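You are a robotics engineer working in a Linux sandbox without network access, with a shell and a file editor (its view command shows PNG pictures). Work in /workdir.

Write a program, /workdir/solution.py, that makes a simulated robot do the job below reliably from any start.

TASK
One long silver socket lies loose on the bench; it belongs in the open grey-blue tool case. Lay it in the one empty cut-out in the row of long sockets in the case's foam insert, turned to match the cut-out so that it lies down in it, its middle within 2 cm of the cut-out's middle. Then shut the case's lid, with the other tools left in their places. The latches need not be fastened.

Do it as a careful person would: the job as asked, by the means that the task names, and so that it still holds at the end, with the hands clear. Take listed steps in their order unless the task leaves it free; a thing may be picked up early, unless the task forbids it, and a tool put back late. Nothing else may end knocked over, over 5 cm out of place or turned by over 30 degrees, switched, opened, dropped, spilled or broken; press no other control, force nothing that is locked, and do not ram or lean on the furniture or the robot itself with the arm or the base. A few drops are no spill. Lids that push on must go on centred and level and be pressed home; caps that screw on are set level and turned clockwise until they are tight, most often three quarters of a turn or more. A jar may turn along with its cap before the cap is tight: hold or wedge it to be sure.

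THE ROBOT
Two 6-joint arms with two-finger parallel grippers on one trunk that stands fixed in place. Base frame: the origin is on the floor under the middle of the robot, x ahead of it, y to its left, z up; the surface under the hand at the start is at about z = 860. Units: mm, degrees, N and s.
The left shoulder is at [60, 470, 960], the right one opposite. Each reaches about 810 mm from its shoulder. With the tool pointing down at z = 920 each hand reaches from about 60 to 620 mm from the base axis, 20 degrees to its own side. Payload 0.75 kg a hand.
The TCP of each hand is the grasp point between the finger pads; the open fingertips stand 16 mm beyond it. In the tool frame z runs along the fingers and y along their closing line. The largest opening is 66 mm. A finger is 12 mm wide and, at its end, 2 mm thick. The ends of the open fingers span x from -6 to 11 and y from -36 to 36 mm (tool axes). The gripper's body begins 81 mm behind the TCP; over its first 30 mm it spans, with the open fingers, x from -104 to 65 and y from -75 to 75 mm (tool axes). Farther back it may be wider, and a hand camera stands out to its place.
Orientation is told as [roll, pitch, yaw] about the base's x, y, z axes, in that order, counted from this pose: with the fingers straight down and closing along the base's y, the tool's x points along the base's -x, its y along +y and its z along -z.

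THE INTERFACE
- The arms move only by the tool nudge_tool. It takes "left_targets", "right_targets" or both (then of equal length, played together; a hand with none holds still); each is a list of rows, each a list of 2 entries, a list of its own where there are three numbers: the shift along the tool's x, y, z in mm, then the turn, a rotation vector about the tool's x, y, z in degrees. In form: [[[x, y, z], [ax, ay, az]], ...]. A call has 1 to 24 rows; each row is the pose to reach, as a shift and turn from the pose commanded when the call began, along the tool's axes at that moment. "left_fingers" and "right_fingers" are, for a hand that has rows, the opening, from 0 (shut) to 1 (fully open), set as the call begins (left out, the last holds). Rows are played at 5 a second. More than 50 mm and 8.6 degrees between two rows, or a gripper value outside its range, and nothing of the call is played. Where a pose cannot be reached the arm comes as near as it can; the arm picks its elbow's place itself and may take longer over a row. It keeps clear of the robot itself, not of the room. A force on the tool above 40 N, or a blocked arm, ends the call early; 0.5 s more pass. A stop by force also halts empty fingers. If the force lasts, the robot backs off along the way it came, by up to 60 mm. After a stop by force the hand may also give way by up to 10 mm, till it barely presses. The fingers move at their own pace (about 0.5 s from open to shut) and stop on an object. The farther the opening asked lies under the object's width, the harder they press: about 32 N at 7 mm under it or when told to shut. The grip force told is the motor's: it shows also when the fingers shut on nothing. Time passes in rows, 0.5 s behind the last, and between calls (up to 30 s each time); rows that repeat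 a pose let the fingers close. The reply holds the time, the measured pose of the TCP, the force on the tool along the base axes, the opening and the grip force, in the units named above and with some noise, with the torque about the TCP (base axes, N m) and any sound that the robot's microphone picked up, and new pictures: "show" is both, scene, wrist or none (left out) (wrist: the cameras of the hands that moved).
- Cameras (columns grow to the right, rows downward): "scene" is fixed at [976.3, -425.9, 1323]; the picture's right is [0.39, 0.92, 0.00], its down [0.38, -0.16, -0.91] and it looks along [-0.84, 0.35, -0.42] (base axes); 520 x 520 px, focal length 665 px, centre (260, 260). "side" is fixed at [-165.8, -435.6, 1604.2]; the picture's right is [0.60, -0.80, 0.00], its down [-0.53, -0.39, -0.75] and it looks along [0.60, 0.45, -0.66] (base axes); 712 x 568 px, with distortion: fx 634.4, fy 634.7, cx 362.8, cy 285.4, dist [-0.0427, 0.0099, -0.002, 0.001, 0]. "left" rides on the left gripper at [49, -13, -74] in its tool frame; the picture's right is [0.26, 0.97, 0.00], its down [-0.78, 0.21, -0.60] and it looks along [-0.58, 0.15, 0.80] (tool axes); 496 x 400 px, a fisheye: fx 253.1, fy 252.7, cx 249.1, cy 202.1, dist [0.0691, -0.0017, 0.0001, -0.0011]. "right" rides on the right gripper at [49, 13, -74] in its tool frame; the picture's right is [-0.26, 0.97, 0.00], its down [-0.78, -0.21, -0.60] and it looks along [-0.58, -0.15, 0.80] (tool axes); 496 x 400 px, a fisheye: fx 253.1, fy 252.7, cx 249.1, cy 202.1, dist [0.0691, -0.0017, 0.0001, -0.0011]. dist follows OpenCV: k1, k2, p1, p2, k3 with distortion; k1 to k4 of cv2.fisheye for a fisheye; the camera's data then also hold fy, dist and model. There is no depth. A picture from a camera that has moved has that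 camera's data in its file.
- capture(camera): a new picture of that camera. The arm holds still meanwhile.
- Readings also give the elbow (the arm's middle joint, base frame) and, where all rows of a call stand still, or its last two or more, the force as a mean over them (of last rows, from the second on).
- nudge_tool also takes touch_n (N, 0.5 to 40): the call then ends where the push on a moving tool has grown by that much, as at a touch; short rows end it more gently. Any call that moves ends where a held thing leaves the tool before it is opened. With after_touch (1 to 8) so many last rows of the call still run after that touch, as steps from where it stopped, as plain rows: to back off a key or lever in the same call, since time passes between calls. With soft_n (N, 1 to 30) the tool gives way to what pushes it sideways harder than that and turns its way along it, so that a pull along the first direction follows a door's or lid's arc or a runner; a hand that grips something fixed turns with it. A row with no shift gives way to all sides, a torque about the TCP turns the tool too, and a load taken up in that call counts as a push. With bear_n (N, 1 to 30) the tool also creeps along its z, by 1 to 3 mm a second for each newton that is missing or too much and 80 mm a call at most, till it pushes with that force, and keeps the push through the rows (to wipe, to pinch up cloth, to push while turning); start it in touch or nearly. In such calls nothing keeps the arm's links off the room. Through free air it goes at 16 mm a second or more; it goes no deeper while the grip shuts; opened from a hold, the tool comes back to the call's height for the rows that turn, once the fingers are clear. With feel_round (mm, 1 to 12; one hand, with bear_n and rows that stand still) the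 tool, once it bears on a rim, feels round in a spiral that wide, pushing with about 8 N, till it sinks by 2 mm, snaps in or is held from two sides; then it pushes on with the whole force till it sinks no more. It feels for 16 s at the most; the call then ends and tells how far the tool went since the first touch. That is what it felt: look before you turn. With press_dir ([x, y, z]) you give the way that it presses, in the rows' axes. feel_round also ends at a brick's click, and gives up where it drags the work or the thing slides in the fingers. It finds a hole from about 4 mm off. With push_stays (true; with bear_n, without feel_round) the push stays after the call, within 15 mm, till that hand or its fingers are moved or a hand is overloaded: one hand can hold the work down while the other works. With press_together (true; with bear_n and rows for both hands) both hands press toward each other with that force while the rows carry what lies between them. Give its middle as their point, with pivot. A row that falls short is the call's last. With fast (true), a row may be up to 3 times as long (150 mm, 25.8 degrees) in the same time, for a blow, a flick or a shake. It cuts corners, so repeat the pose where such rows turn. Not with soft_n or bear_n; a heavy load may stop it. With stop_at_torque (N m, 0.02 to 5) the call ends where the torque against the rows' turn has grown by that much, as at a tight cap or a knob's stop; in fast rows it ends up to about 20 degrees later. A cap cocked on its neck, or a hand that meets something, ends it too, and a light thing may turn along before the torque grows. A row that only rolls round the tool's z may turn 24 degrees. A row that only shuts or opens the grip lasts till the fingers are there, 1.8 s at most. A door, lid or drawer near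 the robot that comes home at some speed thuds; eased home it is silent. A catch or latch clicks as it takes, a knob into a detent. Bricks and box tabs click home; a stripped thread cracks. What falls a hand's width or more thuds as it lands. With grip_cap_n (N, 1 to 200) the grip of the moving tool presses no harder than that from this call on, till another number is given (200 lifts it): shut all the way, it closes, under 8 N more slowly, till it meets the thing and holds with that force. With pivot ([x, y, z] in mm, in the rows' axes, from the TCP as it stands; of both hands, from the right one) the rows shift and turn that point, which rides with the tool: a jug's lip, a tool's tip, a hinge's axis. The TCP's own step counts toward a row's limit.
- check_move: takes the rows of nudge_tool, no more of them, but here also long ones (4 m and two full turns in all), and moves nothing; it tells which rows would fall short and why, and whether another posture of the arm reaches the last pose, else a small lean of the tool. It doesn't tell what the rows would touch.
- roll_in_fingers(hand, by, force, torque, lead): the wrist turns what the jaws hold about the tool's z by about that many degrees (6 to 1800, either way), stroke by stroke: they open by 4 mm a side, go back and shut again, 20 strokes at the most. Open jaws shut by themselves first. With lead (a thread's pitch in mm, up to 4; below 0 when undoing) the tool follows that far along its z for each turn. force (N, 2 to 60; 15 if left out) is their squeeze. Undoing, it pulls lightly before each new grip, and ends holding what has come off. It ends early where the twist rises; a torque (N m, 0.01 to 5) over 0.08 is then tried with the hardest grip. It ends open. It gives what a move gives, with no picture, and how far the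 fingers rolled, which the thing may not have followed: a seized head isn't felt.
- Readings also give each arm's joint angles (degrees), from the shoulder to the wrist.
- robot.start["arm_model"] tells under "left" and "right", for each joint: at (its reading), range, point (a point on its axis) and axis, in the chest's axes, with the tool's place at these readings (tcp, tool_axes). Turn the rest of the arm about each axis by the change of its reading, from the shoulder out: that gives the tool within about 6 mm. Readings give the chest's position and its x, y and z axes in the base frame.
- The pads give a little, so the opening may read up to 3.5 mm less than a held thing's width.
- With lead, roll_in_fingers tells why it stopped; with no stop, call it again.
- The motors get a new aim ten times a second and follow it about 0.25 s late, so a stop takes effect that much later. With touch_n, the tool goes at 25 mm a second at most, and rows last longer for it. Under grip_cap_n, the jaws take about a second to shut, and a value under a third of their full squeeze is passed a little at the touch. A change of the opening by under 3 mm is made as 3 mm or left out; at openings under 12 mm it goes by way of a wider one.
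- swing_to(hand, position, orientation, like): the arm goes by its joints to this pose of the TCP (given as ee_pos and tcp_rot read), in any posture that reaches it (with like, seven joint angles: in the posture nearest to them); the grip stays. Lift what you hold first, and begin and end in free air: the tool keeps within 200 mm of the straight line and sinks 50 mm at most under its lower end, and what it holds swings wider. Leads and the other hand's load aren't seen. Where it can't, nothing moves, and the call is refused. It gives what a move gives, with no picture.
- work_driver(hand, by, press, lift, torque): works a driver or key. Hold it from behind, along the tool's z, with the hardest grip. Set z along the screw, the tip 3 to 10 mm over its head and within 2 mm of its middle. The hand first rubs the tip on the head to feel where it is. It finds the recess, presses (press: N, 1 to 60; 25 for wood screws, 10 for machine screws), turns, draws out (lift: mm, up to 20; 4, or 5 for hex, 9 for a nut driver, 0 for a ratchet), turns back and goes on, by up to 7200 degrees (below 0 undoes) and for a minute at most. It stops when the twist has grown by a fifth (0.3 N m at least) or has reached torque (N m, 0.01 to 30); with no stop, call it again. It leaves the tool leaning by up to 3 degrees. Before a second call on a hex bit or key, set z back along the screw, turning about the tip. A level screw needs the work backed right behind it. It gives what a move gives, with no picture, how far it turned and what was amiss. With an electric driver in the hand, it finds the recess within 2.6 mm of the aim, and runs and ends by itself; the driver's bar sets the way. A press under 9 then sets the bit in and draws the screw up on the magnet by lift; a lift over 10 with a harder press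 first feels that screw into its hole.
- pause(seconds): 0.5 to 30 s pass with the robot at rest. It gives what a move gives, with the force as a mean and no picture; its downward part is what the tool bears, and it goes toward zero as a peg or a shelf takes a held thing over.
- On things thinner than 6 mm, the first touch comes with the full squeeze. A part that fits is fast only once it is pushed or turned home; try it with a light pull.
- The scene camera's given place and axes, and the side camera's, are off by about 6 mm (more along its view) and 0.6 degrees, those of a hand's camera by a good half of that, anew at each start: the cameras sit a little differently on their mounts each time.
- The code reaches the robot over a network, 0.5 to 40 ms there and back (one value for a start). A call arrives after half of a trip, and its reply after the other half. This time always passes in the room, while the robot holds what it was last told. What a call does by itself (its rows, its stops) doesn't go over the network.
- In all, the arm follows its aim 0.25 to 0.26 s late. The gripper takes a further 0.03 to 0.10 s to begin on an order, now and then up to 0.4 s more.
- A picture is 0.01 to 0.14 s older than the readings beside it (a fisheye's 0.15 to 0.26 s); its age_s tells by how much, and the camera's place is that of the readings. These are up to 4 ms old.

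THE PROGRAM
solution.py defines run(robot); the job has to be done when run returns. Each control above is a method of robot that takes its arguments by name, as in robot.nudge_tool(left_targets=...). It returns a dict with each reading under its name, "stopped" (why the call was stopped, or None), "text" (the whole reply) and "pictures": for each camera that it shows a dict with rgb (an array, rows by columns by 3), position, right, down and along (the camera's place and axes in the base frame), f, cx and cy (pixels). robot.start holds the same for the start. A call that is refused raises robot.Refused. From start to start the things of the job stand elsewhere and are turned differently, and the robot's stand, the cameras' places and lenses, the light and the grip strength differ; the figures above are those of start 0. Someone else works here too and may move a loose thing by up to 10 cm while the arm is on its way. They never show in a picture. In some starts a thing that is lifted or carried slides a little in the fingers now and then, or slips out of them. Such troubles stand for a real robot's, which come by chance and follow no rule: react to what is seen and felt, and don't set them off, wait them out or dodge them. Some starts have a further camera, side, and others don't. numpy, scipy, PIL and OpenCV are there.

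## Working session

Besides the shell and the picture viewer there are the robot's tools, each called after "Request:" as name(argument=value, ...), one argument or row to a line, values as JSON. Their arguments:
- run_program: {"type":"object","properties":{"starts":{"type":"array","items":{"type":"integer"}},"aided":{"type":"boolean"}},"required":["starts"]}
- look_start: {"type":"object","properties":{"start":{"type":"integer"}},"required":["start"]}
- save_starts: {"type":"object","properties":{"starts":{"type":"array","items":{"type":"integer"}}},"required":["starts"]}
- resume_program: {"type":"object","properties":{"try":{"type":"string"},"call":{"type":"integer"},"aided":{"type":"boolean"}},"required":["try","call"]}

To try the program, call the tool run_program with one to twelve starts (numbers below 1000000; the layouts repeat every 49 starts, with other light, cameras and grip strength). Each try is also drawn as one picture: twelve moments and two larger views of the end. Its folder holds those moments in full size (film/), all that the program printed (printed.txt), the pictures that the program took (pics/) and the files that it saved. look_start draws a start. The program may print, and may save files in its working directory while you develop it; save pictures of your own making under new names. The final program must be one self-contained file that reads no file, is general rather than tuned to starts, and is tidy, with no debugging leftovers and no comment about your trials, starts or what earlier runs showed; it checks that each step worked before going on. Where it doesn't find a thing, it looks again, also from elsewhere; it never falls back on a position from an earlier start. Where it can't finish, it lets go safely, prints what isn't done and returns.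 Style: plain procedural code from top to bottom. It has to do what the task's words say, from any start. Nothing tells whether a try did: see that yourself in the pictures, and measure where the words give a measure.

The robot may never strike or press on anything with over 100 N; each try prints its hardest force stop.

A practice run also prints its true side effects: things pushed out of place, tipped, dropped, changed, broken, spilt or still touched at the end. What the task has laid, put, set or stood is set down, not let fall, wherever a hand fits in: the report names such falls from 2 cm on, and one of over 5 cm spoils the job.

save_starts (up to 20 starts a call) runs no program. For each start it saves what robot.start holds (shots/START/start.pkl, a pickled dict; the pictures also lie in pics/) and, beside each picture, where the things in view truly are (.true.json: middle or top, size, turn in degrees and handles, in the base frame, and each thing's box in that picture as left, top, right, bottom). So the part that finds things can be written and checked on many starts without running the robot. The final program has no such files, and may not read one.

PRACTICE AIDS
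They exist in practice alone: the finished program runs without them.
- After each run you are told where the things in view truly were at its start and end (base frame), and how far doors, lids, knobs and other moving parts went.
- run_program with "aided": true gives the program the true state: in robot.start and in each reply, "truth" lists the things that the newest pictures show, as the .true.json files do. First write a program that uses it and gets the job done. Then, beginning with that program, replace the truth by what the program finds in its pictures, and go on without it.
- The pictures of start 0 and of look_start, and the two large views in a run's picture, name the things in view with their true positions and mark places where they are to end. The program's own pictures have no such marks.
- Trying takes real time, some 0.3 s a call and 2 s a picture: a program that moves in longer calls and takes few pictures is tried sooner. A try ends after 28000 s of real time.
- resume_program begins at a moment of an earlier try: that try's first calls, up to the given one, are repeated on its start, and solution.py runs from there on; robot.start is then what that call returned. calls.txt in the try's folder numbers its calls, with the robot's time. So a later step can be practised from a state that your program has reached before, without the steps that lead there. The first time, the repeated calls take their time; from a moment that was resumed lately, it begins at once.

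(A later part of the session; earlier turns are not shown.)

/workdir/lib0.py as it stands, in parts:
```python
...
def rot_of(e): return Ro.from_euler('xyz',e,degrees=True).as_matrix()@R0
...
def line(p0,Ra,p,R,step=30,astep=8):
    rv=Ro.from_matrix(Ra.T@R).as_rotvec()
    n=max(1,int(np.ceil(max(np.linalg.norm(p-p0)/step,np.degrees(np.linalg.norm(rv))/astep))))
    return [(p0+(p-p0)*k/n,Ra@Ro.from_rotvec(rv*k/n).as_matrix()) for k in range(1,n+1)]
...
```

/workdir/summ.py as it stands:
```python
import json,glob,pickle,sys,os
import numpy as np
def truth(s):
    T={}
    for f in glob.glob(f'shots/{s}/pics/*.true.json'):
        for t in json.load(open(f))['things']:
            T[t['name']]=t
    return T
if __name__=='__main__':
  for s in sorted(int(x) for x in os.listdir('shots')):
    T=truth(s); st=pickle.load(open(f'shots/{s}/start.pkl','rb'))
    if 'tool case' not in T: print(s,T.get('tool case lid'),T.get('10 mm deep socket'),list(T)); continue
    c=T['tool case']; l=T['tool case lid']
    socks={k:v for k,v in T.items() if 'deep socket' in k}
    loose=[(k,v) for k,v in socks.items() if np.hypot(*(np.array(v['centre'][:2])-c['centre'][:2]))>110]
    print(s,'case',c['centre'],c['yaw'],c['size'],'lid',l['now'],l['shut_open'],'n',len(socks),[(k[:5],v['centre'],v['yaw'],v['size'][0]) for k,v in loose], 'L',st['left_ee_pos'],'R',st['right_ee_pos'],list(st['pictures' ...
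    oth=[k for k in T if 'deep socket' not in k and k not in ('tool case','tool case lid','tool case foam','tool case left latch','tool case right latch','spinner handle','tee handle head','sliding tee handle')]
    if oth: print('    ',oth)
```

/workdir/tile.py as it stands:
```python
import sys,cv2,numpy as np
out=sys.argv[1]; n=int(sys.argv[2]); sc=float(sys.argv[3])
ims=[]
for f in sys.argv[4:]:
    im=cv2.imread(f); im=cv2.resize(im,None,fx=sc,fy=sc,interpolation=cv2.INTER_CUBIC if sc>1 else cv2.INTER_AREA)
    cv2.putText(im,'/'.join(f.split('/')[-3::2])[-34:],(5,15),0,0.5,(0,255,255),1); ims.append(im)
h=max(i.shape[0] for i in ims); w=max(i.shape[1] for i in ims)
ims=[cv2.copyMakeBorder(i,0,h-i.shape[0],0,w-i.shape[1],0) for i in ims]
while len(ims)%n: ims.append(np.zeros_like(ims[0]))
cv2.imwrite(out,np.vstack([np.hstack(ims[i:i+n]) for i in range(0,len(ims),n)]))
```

```bash
cd /workdir; sed -n 1,120p runs/004_start0/printed.txt | cut -c1-110 | awk 'NR<=3 || /joint/ || 1' | cut -d'[' -f1,2 | head -118; python3 tile.py v/a.png 4 0.9 runs/004_start0/pics/*_scene.png
```

```text
swing left t 2.6 p [ 302.6  399.1 1094.7] err 
swing right t 5.1 p [ 373.3 -194.6 1054.3] err 
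move right t 6.6 p [ 375.3 -192.6  928.9] err 
joint 0
  c 0.25 [ 0.03  0.4  -0.03  0.03  0.21 -0.07] 
  c 0.50 [ 0.38  0.39  0.01 -0.11 -0.    0.02] 
  c 0.75 [ 0.62  0.39  0.04 -0.11 -0.04  0.06] 
  c 1.00 [ 0.78  0.45 -0.04 -0.02  0.04 -0.11] 
  c 1.25 [ 0.96  0.37  0.07 -0.02  0.   -0.13] 
  c 1.00 [ 0.96  0.37  0.07 -0.02  0.   -0.13] 
  c 0.75 [ 0.94  0.38  0.07 -0.02  0.   -0.15] 
  c 0.50 [ 0.5   0.38  0.04  0.13 -0.02 -0.24] 
  c 0.25 [ 0.41  0.37  0.05 -0.06 -0.12  0.03] 
  c 0.00 [ 0.16  0.35  0.15  0.04 -0.14  0.05] 
  c -0.25 [-0.06  0.37  0.16  0.03 -0.17  0.02] 
  c -0.50 [-0.4   0.35  0.17  0.03 -0.16 -0.31] 
  c -0.75 [-0.66  0.41  0.14  0.13 -0.14 -0.31] 
  c -1.00 [-0.79  0.35  0.42 -0.02 -0.32 -0.09] 
  c -1.25 [-1.11  0.39  0.37  0.03 -0.18 -0.01] 
  c -1.50 [-1.38  0.38  0.41  0.02 -0.21 -0.19] 
  c -1.25 [-1.38  0.38  0.41  0.02 -0.21 -0.19] 
  c -1.00 [-1.2   0.4   0.36  0.03 -0.18 -0.11] 
  c -0.75 [-0.77  0.33  0.49 -0.07 -0.28 -0.04] 
  c -0.50 [-0.63  0.4   0.36 -0.12 -0.14  0.01] 
  c -0.25 [-0.48  0.37  0.45  0.07 -0.1  -0.1 ] 
  c 0.00 [-0.36  0.41  0.39  0.02  0.01 -0.07] 
joint 1
  c -0.40 [-0.25  0.36  0.41  0.02  0.04 -0.15] 
  c -0.80 [-0.26  0.4   0.35  0.11  0.11 -0.19] 
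  c -1.20 [-0.19  0.41  0.33 -0.03  0.15 -0.07] 
  c -1.60 [-0.07  0.39  0.41 -0.13  0.05  0.08] 
  c -2.00 [-0.07  0.32  0.39  0.02  0.1   0.02] 
  c -1.60 [-0.06  0.29  0.42 -0.02 -0.04  0.05] 
  c -1.20 [-0.06  0.29  0.42 -0.02 -0.04  0.05] 
  c -0.80 [-0.1   0.28  0.44  0.12 -0.09 -0.04] 
  c -0.40 [-0.11  0.29  0.42  0.12 -0.08 -0.05] 
  c 0.00 [-0.06  0.29  0.42 -0.12 -0.09 -0.01] 
  c 0.40 [-0.1   0.44  0.47  0.07 -0.19 -0.02] 
  c 0.80 [-0.06  0.98  0.41  0.   -0.14  0.04] 
  c 1.20 [-0.12  1.39  0.48  0.08 -0.12 -0.04] 
  c 1.60 [-0.09  1.85  0.35  0.06 -0.    0.01] 
  c 2.00 [-0.09  2.    0.39  0.06  0.03  0.01] 
  c 2.40 [-0.12  2.52  0.42  0.03 -0.07 -0.1 ] 
  c 2.00 [-0.09  2.54  0.42  0.04 -0.1  -0.07] 
  c 1.60 [-0.07  2.55  0.42 -0.01 -0.01 -0.03] 
  c 1.20 [-0.02  2.58  0.35 -0.06  0.11  0.03] 
  c 0.80 [ 0.02  2.55  0.39 -0.15  0.05  0.11] 
  c 0.40 [-0.01  2.56  0.38 -0.01  0.02  0.02] 
  c 0.00 [ 0.04  2.41  0.37 -0.1   0.12  0.1 ] 
joint 2
  c -0.40 [ 0.01  2.23  0.4  -0.1   0.05  0.07] 
  c -0.80 [-0.01  2.2  -0.24 -0.07  0.05  0.03] 
  c -1.20 [ 0.03  2.16 -0.39 -0.16 -0.03  0.1 ] 
  c -1.60 [ 0.03  2.21 -1.21 -0.13  0.07  0.08] 
  c -2.00 [-0.05  2.18 -1.34 -0.02 -0.17 -0.04] 
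  c -1.60 [-0.06  2.21 -1.65  0.08 -0.07 -0.09] 
  c -1.20 [-0.05  2.18 -1.53 -0.12 -0.03 -0.01] 
  c -0.80 [-0.04  2.19 -1.03 -0.04 -0.03 -0.02] 
  c -0.40 [-0.05  2.2  -0.83  0.04  0.02 -0.06] 
  c 0.00 [ 0.    2.15 -0.1   0.08 -0.08  0.09] 
  c 0.40 [-0.04  2.16  0.45 -0.09 -0.16  0.01] 
  c 0.80 [-0.02  2.12  0.78 -0.   -0.17  0.01] 
  c 1.20 [-0.01  2.04  1.34 -0.02 -0.2   0.04] 
  c 1.60 [-0.04  2.03  1.8  -0.08 -0.34  0.04] 
  c 2.00 [ 0.01  2.    2.22  0.05 -0.33  0.05] 
  c 2.40 [-0.05  1.99  2.7  -0.06 -0.39  0.04] 
  c 2.00 [-0.04  2.02  2.67 -0.07 -0.17  0.06] 
  c 1.60 [-0.01  2.    2.31 -0.01 -0.11  0.06] 
  c 1.20 [-0.07  2.03  1.82  0.05  0.05 -0.03] 
  c 0.80 [-0.03  2.02  1.61  0.05  0.04 -0.1 ] 
  c 0.40 [-0.07  1.91  1.66  0.11 -0.21 -0.16] 
  c 0.00 [-0.11  1.98  1.05  0.13 -0.12 -0.12] 
joint 3
  c 0.50 [-0.11  1.98  1.05  0.13 -0.12 -0.12] 
  c 1.00 [-0.08  1.93  0.88  0.91 -0.18 -0.18] 
  c 1.50 [-0.06  1.91  0.91  1.07 -0.24 -0.02] 
  c 2.00 [-0.06  1.93  0.67  1.99 -0.12 -0.15] 
  c 2.50 [-0.07  2.    0.57  2.03  0.04 -0.07] 
  c 2.00 [-0.06  1.98  0.58  2.03  0.05 -0.07] 
  c 1.50 [-0.11  1.91  0.7   1.6  -0.1  -0.06] 
  c 1.00 [-0.12  1.91  0.7   1.21 -0.07 -0.13] 
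  c 0.50 [-0.05  1.92  0.67  0.58 -0.02 -0.04] 
  c 0.00 [-0.11  1.89  0.74  0.1  -0.07 -0.02] 
  c -0.50 [-0.12  1.93  0.67 -0.3  -0.01 -0.19] 
  c -1.00 [-0.1   1.93  0.72 -0.78 -0.08 -0.1 ] 
  c -1.50 [-0.11  2.01  0.58 -1.32  0.05 -0.12] 
  c -2.00 [-0.11  1.9   0.69 -1.8   0.02 -0.16] 
  c -2.50 [-0.05  1.94  0.67 -2.28 -0.01 -0.04] 
  c -3.00 [-0.11  1.94  0.67 -2.77 -0.04 -0.13] 
  c -2.50 [-0.11  1.94  0.67 -2.77 -0.04 -0.13] 
  c -2.00 [-0.12  1.91  0.7  -2.14 -0.06 -0.15] 
  c -1.50 [-0.12  1.93  0.7  -1.51 -0.09 -0.17] 
  c -1.00 [-0.09  1.91  0.73 -1.36 -0.14 -0.19] 
  c -0.50 [-0.08  1.92  0.71 -0.86 -0.32  0.04] 
  c 0.00 [-0.06  1.96  0.61 -0.28 -0.21  0.06] 
joint 4
  c 0.50 [-0.09  1.88  0.76  0.05 -0.22 -0.08] 
  c 1.00 [-0.05  1.94  0.65 -0.11  0.32 -0.08] 
  c 1.50 [-0.12  1.92  0.69  0.01  0.93 -0.08] 
  c 2.00 [-0.12  1.88  0.74  0.08  1.41 -0.18] 
  c 2.50 [-0.12  1.93  0.66 -0.07  1.7  -0.13] 
  c 2.00 [-0.12  1.91  0.69 -0.07  1.69 -0.13] 
  c 1.50 [-0.11  1.91  0.68 -0.02  1.61 -0.14] 
  c 1.00 [-0.08  1.89  0.72 -0.04  0.79 -0.13] 
  c 0.50 [-0.08  1.94  0.57 -0.04  0.88 -0.13] 
  c 0.00 [-0.07  1.92  0.62 -0.   -0.03 -0.15] 
  c -0.50 [-0.09  1.91  0.65 -0.14 -0.24 -0.12] 
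  c -1.00 [-0.07  1.94  0.61 -0.16 -0.81 -0.1 ] 
  c -1.50 [ 0.01  1.92  0.64 -0.14 -1.48  0.06] 
  c -2.00 [-0.02  1.9   0.66 -0.08 -1.58  0.01] 
  c -2.50 [-0.05  1.93  0.57 -0.11 -2.1  -0.  ] 
  c -3.00 [-0.08  1.95  0.56 -0.09 -2.78 -0.04] 
  c -2.50 [-0.08  1.95  0.56 -0.09 -2.78 -0.04] 
  c -2.00 [-0.06  1.97  0.55 -0.01 -2.29 -0.05] 
  c -1.50 [-0.06  1.91  0.62  0.11 -1.68 -0.1 ] 
  c -1.00 [-0.07  1.93  0.53 -0.05 -1.12 -0.05] 
  c -0.50 [-0.06  1.95  0.54 -0.02 -0.56 -0.04] 
  c 0.00 [-0.07  1.9   0.59  0.03 -0.65 -0.07] 
```

View /workdir/v/a.png

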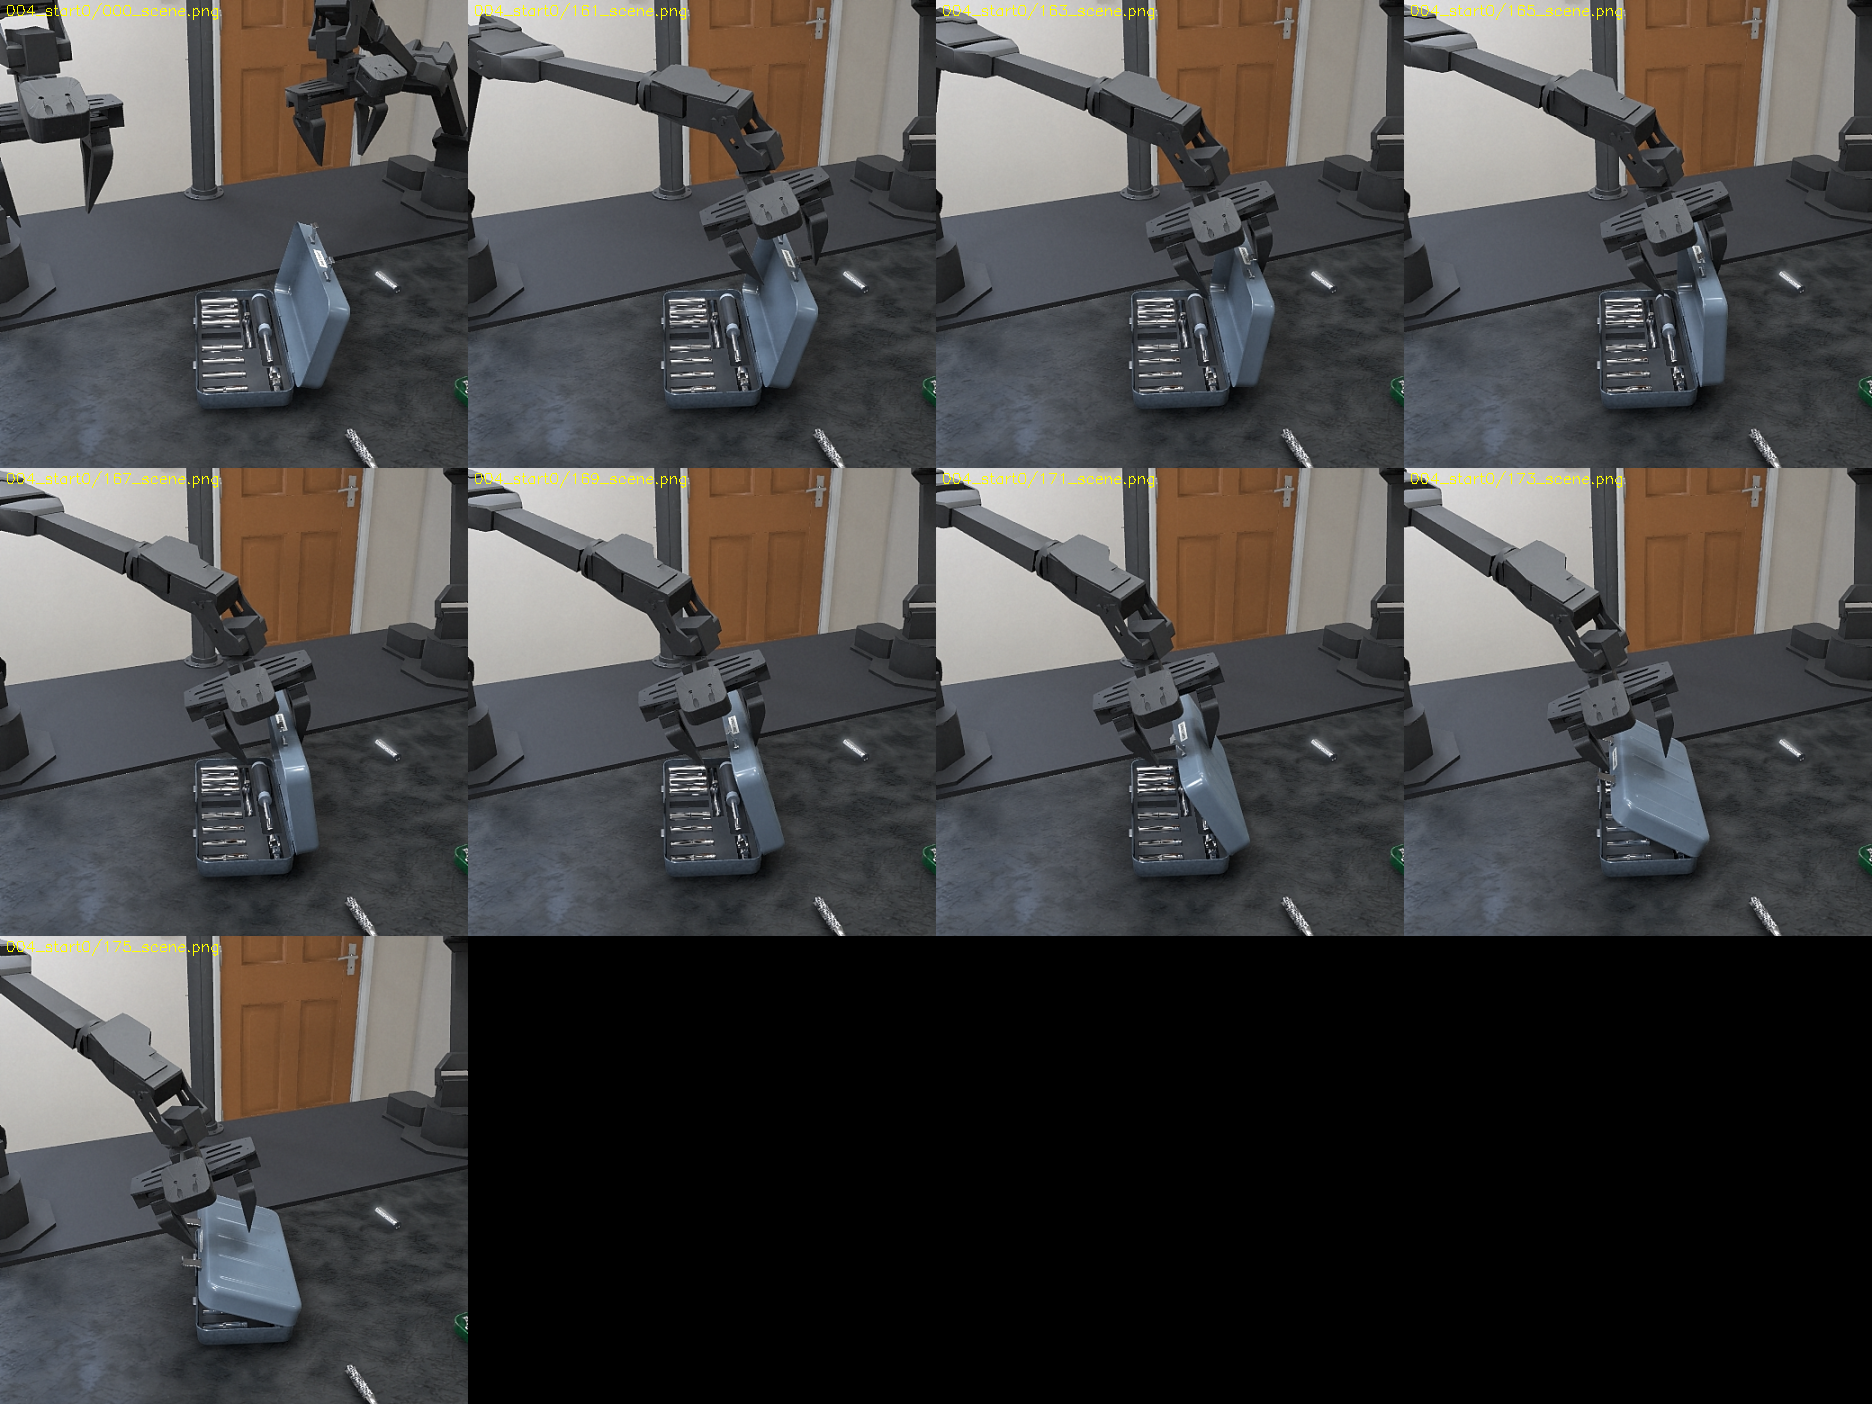

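```bash
cd /workdir; cat > vis0.py <<'E'
import numpy as np, cv2, pickle
from scipy.spatial.transform import Rotation as Ro
from scipy.optimize import least_squares
def camR(pic):
    M=np.array([pic['right'],pic['down'],pic['along']],float).T
    U,_,V=np.linalg.svd(M); return U@V
def proj(pic,P):
    P=np.asarray(P,float); x,y,z=P[...,0],P[...,1],P[...,2]
    r=np.hypot(x,y)+1e-9; th=np.arctan2(r,z); k=pic['dist']; t2=th*th
    d=th*(1+t2*(k[0]+t2*(k[1]+t2*(k[2]+t2*k[3]))))/r
    return np.stack([pic['cx']+pic['f']*x*d,pic['cy']+pic['fy']*y*d],-1)
def unproj(pic,uv):
    uv=np.asarray(uv,float); x=(uv[...,0]-pic['cx'])/pic['f']; y=(uv[...,1]-pic['cy'])/pic['fy']
    d=np.hypot(x,y)+1e-9; th=d.copy(); k=pic['dist']
    for _ in range(8):
        t2=th*th; th=d/(1+t2*(k[0]+t2*(k[1]+t2*(k[2]+t2*k[3]))))
    s=np.sin(th)/d
    return np.stack([x*s,y*s,np.cos(th)],-1)
def rect(pic,R,t,z,x0,x1,y0,y1,res):
    X,Y=np.meshgrid(np.arange(x0,x1,res),np.arange(y1,y0,-res))
    P=np.stack([X,Y,np.full_like(X,z)],-1)
    uv=proj(pic,(P-t)@R).astype(np.float32)
    return cv2.remap(pic['rgb'],uv[...,0],uv[...,1],cv2.INTER_CUBIC)
E
python3 - <<'E'
from vis0 import *
L=pickle.load(open('runs/003_start0/log.pkl','rb'))['log']
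for l in L: print(l['cam'],l['r']['right_ee_pos'])
im=L[8]['pic']['rgb'][:,:,::-1]
im=(255*(im/255.)**0.6).astype(np.uint8)
im=cv2.resize(im[:220],None,fx=4,fy=4,interpolation=cv2.INTER_CUBIC)
im2=L[6]['pic']['rgb'][:,:,::-1]
im2=(255*(im2/255.)**0.6).astype(np.uint8)
im2=cv2.resize(im2[:170],None,fx=4,fy=4,interpolation=cv2.INTER_CUBIC)
cv2.imwrite('v/a.png',np.vstack([im,im2]))
E
```

```text
Traceback (most recent call last):
  File "<stdin>", line 3, in <module>
KeyError: 'right_ee_pos'
```

View /workdir/v/a.png

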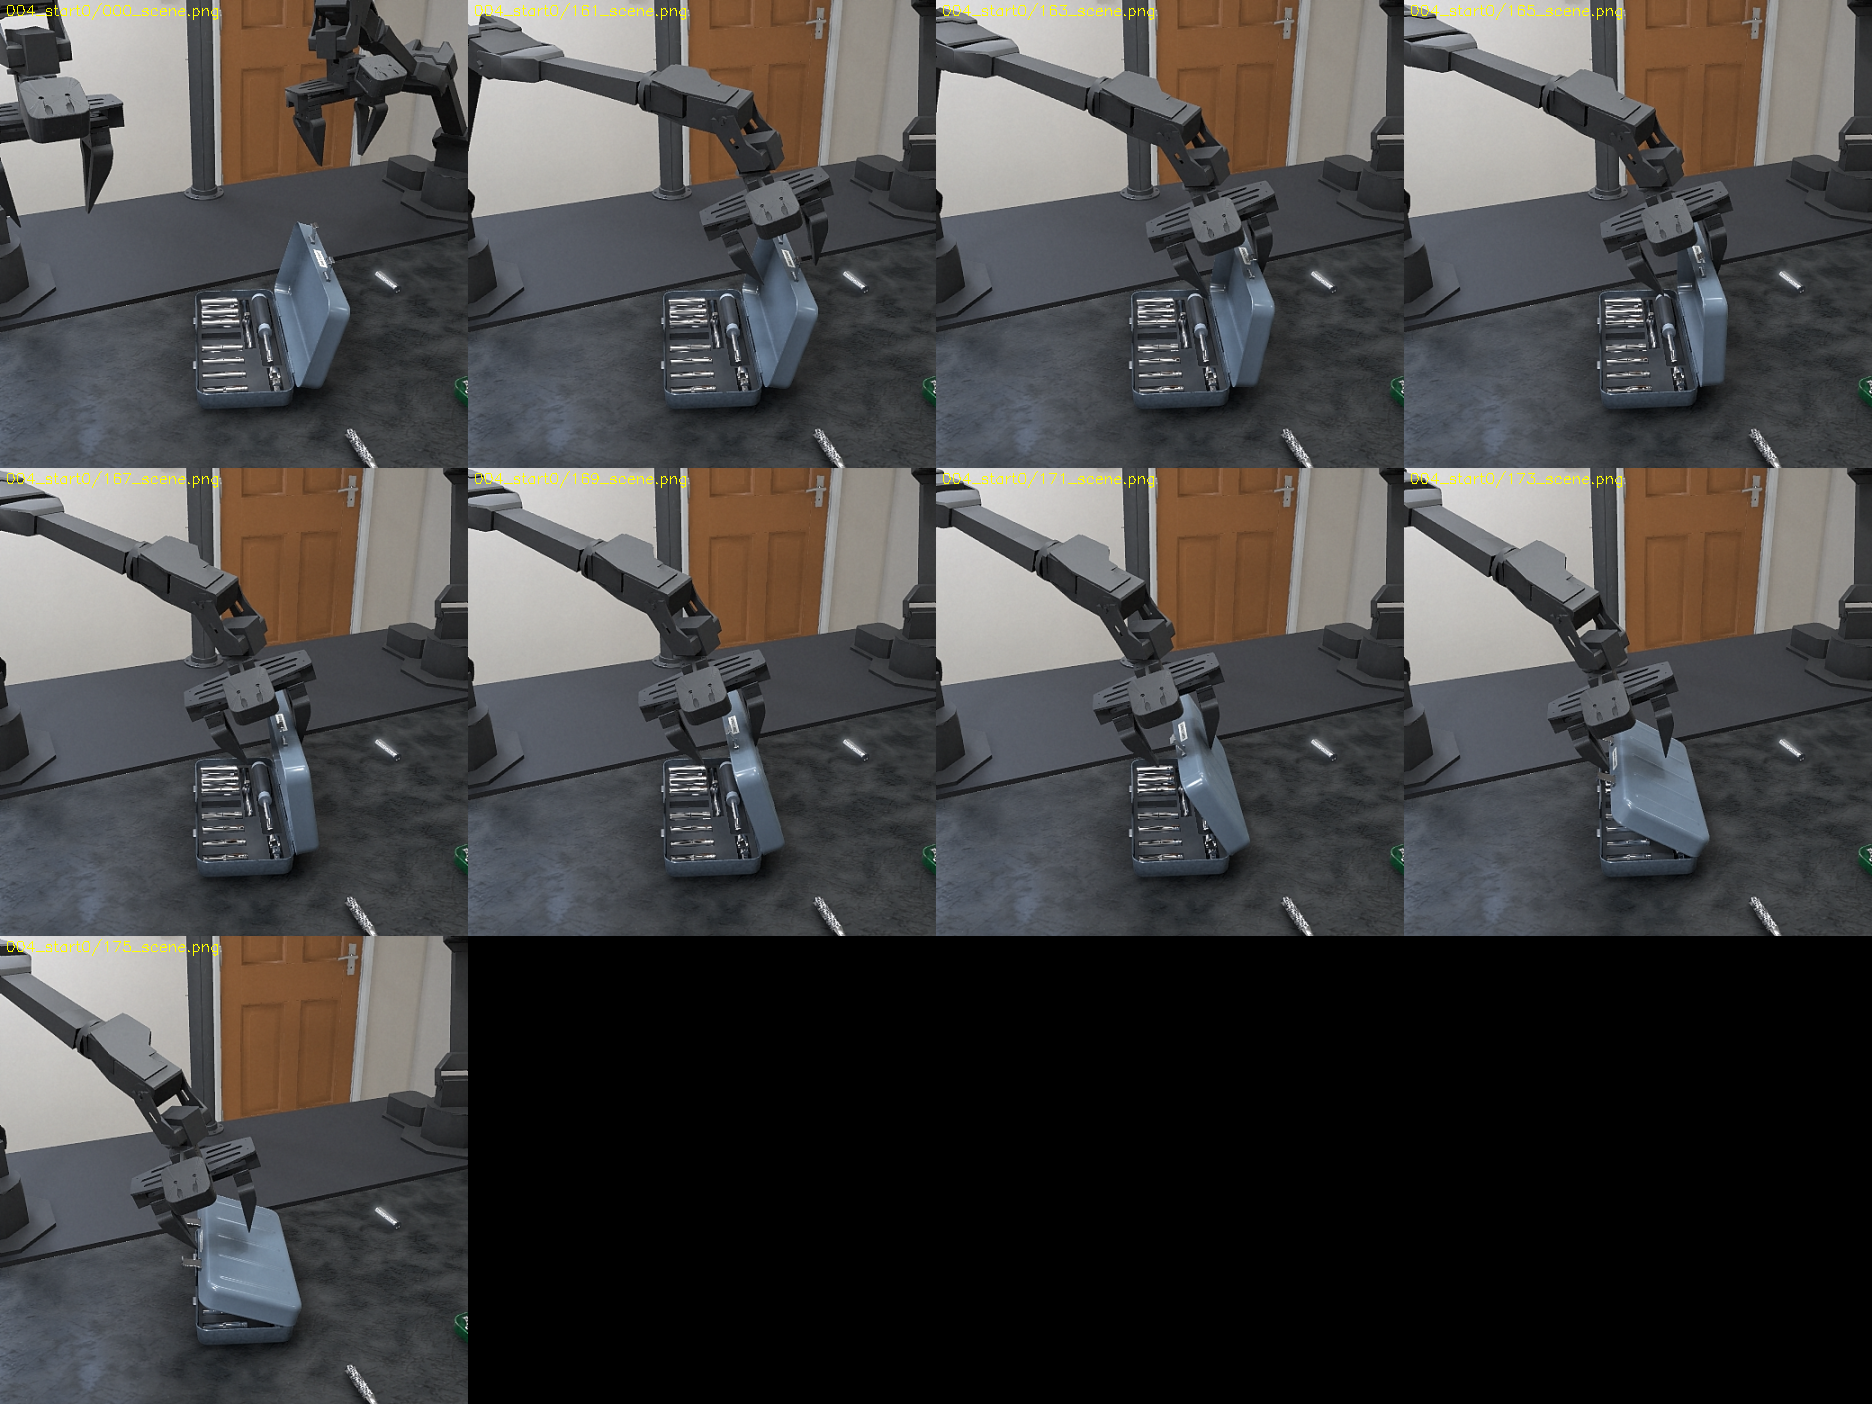

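```bash
cd /workdir; rm v/a.png; python3 - <<'E'
from vis0 import *
L=pickle.load(open('runs/003_start0/log.pkl','rb'))['log']
print(L[8]['r'].keys(), L[8]['r']['text'])
im=L[8]['pic']['rgb'][:,:,::-1]
im=(255*(im/255.)**0.6).astype(np.uint8)
im=cv2.resize(im[:220],None,fx=4,fy=4,interpolation=cv2.INTER_CUBIC)
cv2.imwrite('v/a.png',im)
# average true layout in case frame
from summ import truth
acc={}
for s in range(35):
    T=truth(s)
    if 'tool case' not in T: continue
    c=T['tool case']; a=np.radians(c['yaw']); R=np.array([[np.cos(a),np.sin(a),0],[-np.sin(a),np.cos(a),0],[0,0,1]])
    for k,t in T.items():
        if k=='10 mm deep socket': continue
        for key in ('centre','top','pivot'):
            if key in t: acc.setdefault((k,key,str(t.get('size'))),[]).append(R@(np.array(t[key])-[c['centre'][0],c['centre'][1],0]))
        if 'handles' in t: acc.setdefault((k,'h',''),[]).append(R@(np.array(t['handles'][0])-[c['centre'][0],c['centre'][1],0]))
for k,v in sorted(acc.items()): print(k,len(v),np.mean(v,0).round(2),np.std(v,0).round(1))
E
```

```text
dict_keys(['stopped', 'text', 'taken', 'truth']) taken
('11 mm deep socket', 'centre', '[15.0, 15.0, 50.0]') 33 [-40.93 -20.54 874.  ] [0.4 0.5 0. ]
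('12 mm deep socket', 'centre', '[16.0, 16.0, 50.0]') 25 [-65.58 -20.47 874.  ] [0.4 0.6 0. ]
('13 mm deep socket', 'centre', '[18.0, 18.0, 50.0]') 24 [-91.94 -20.74 875.  ] [0.4 0.7 0. ]
('6 mm deep socket', 'centre', '[12.0, 12.0, 50.0]') 33 [ 92.78 -20.23 872.  ] [0.3 0.5 0. ]
('7 mm deep socket', 'centre', '[12.0, 12.0, 50.0]') 33 [ 66.37 -20.28 872.  ] [0.4 0.5 0. ]
('8 mm deep socket', 'centre', '[12.0, 12.0, 50.0]') 33 [ 39.62 -20.26 872.  ] [0.4 0.5 0. ]
('9 mm deep socket', 'centre', '[13.0, 13.0, 50.0]') 34 [ 13.26 -20.4  872.  ] [0.4 0.5 0. ]
('parts tray', 'centre', '[126.0, 86.0, 21.0]') 5 [-357.02  331.92  870.  ] [183.1 305.7   0. ]
('sliding tee handle', 'centre', '[114.0, 6.0, 6.0]') 27 [-42.93  15.37 872.  ] [0.4 0.5 0. ]
('spinner handle', 'centre', '[22.0, 22.0, 150.0]') 19 [-25.21  36.67 877.  ] [0.4 0.5 0. ]
('stop bracket', 'centre', '[52.0, 30.0, 26.0]') 1 [-671.04  347.42  885.  ] [0. 0. 0.]
('tee handle head', 'centre', 'None') 32 [-42.95  15.35 875.  ] [0.4 0.4 0. ]
('tee handle head', 'h', '') 32 [-42.95  15.35 872.  ] [0.4 0.4 0. ]
('tool case', 'centre', '[224.0, 114.0, 25.0]') 34 [  0.   0. 872.] [0. 0. 0.]
('tool case foam', 'top', '[200.0, 96.0]') 34 [4.00e-02 1.91e+00 8.74e+02] [0.3 0.3 0. ]
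('tool case left latch', 'centre', 'None') 34 [ -48.01   99.94 1006.  ] [0.7 0.5 0. ]
('tool case left latch', 'h', '') 34 [ -48.19  103.34 1013.  ] [0.7 0.6 0. ]
('tool case left latch', 'pivot', 'None') 34 [-48.14  97.73 993.  ] [0.6 0.5 0. ]
('tool case lid', 'centre', 'None') 34 [-1.40e-01  9.51e+01  9.33e+02] [0.6 0.4 0. ]
('tool case lid', 'h', '') 34 [-9.000e-02  9.035e+01  9.940e+02] [0.6 0.4 0. ]
('tool case lid', 'pivot', 'None') 34 [6.000e-02 5.956e+01 8.830e+02] [0.5 0.4 0. ]
('tool case right latch', 'centre', 'None') 34 [  47.95  100.19 1006.  ] [0.6 0.5 0. ]
('tool case right latch', 'h', '') 34 [  47.82  103.53 1013.  ] [0.6 0.4 0. ]
('tool case right latch', 'pivot', 'None') 34 [ 47.91  97.88 993.  ] [0.7 0.5 0. ]
('universal joint', 'centre', '[12.0, 12.0, 20.0]') 17 [ 68.34  38.88 872.  ] [0.4 0.3 0. ]
('universal joint cross', 'centre', 'None') 7 [ 78.76  38.68 872.  ] [0.6 0.5 0. ]
('universal joint cross', 'pivot', 'None') 7 [ 73.93  39.04 872.  ] [0.4 0.3 0. ]
('universal joint tip', 'centre', 'None') 17 [ 89.06  38.86 872.  ] [0.4 0.5 0. ]
('universal joint tip', 'pivot', 'None') 17 [ 83.54  38.93 872.  ] [0.4 0.5 0. ]
```

View /workdir/v/a.png

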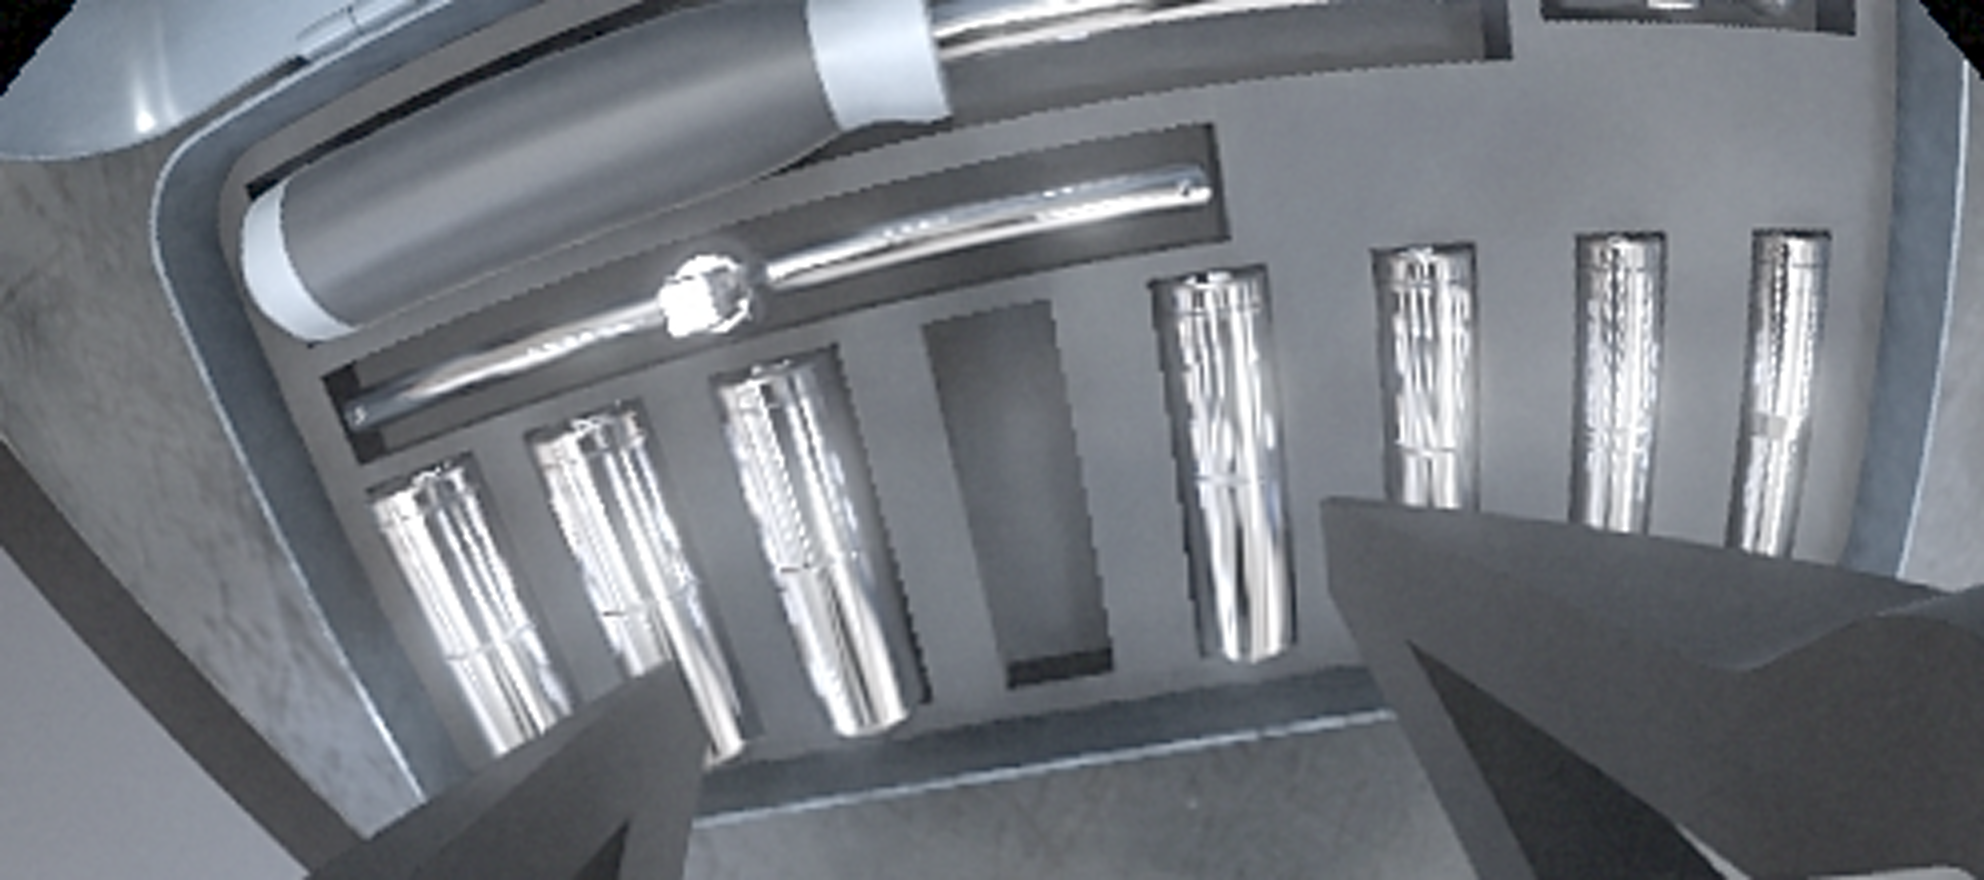

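```bash
cd /workdir; rm v/a.png; cat > fit1.py <<'E'
from vis0 import *
np.set_printoptions(precision=2,suppress=True,linewidth=200)
L=pickle.load(open('runs/003_start0/log.pkl','rb'))['log']
pic=L[8]['pic']
top=[(366,488),(470,452),(525,433),(640,396),(710,376),(836,343),(920,323),(1052,298),(1148,282),(1268,265),(1371,251),(1476,242),(1576,234),(1666,232),(1753,230),(1831,232)]
far=[(1008,689),(1113,670),(932,702)]
tee=[(322,374),(360,464),(1213,123),(1229,239)]
oth=[(245,186),(1511,59),(1543,20),(1856,35),(1010,663),(1111,648)]
px=(np.array(top+far+tee+oth)+.5)/4-.5
rays=unproj(pic,px)
Rc=Ro.from_euler('z',-19.8,degrees=True).as_matrix(); C=np.array([397,-178,0])
R0=Rc.T@camR(pic); t0=Rc.T@(pic['position']-C)
U=np.array([-91.94,-65.58,-40.93,np.nan,13.26,39.62,66.37,92.78])
def pts(x):
    R=Ro.from_rotvec(x[:3]).as_matrix()@R0; t=t0+x[3:]
    d=rays@R.T; z=np.full(len(d),874.); z[-2:]=865
    return t+d*((z-t[2])/d[:,2])[:,None],R,t
def res(x):
    P,R,t=pts(x); c=(P[0:16:2,0]+P[1:16:2,0])/2
    r=list((c-U)[~np.isnan(U)]*.5)+list(P[:16,1]-P[:16,1].mean())
    r+=[P[16,0]-P[6,0],P[17,0]-P[7,0],P[18,0]-P[5,0],P[16,1]-P[17,1],P[18,1]-P[17,1]]
    r+=[P[19,0]-P[20,0],P[21,0]-P[22,0],P[19,1]-P[21,1],P[20,1]-P[22,1],P[19:23,0].mean()+42.93,P[19:23,1].mean()-15.37,(P[:16,1].mean()+P[16:19,1].mean())/2+20.4]
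    return np.array(r)
s=least_squares(res,np.zeros(6)); P,R,t=pts(s.x)
print(np.degrees(s.x[:3]),s.x[3:],np.abs(s.fun).max()); print(P[:,:2].T); print((P[0:16:2,0]+P[1:16:2,0])/2,P[1:16:2,0]-P[0:16:2,0])
print(t0,t)
im=rect(pic,R,t,874,-130,130,-75,75,1/7.)[:,:,::-1]
im=(255*(im/255.)**0.6).astype(np.uint8).copy()
for u in range(-120,130,10): cv2.line(im,((u+130)*7,0),((u+130)*7,12 if u%50 else 40),(0,255,255))
for v in range(-70,80,10): cv2.line(im,(0,(75-v)*7),(12 if v%50 else 40,(75-v)*7),(0,255,255))
cv2.imwrite('v/a.png',im)
E
python3 fit1.py
```

```text
[1.05 0.27 3.16] [-4.05 -5.76  5.27] 0.5586823958543192
[[-101.57  -83.51  -74.72  -57.77  -48.22  -31.99  -21.65   -5.9     5.45   19.8    32.48   45.95   59.57   72.71   86.46   99.93  -21.3    -6.46  -32.2  -100.78 -100.84   15.61   15.57 -101.45
    52.     56.57  103.64  -21.12   -6.12]
 [   5.08    4.91    4.98    5.13    5.13    5.18    5.24    5.03    4.96    4.89    5.11    5.05    5.24    5.06    5.15    4.98  -45.75  -45.59  -45.68   21.97    8.53   22.03    8.55   49.38
    26.61   31.14   31.36  -46.39  -46.79]]
[-92.54 -66.24 -40.1  -13.78  12.63  39.22  66.14  93.2 ] [18.06 16.95 16.23 15.75 14.34 13.47 13.14 13.47]
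[ -3.91  27.39 992.7 ] [ -7.96  21.64 997.97]
```

```bash
cd /workdir; python3 - <<'E'
from lib0 import *
from vis0 import *
def pproj(p,P):
    Q=(P-p['position'])@camR(p); return np.stack([p['cx']+p['f']*Q[...,0]/Q[...,2],p['cy']+p['f']*Q[...,1]/Q[...,2]],-1)
out=[]
for s,h,ax in ((20,'left','x'),(3,'left','y'),(18,'right','x')):
    st=pickle.load(open(f'shots/{s}/start.pkl','rb')); p=st['pictures']['scene']
    R=rot_of(st[h+'_tcp_rot']); t=np.array(st[h+'_ee_pos'])
    A,Z=np.meshgrid(np.arange(-130,130,.5),np.arange(-260,40,.5))
    P=np.stack([A*(ax=='x'),A*(ax=='y'),Z],-1)@R.T+t
    uv=pproj(p,P).astype(np.float32)
    im=cv2.remap(p['rgb'],uv[...,0],uv[...,1],cv2.INTER_CUBIC)[:,:,::-1]
    im=(255*(im/255.)**0.6).astype(np.uint8).copy()
    for a in range(-100,130,50): cv2.line(im,((a+130)*2,0),((a+130)*2,600),(0,255,255) if a else (0,0,255))
    for z in range(-250,40,50): cv2.line(im,(0,(z+260)*2),(520,(z+260)*2),(0,255,255) if z else (0,0,255))
    out.append(im)
cv2.imwrite('v/a.png',np.hstack(out))
E
```

```text
(no output)
```

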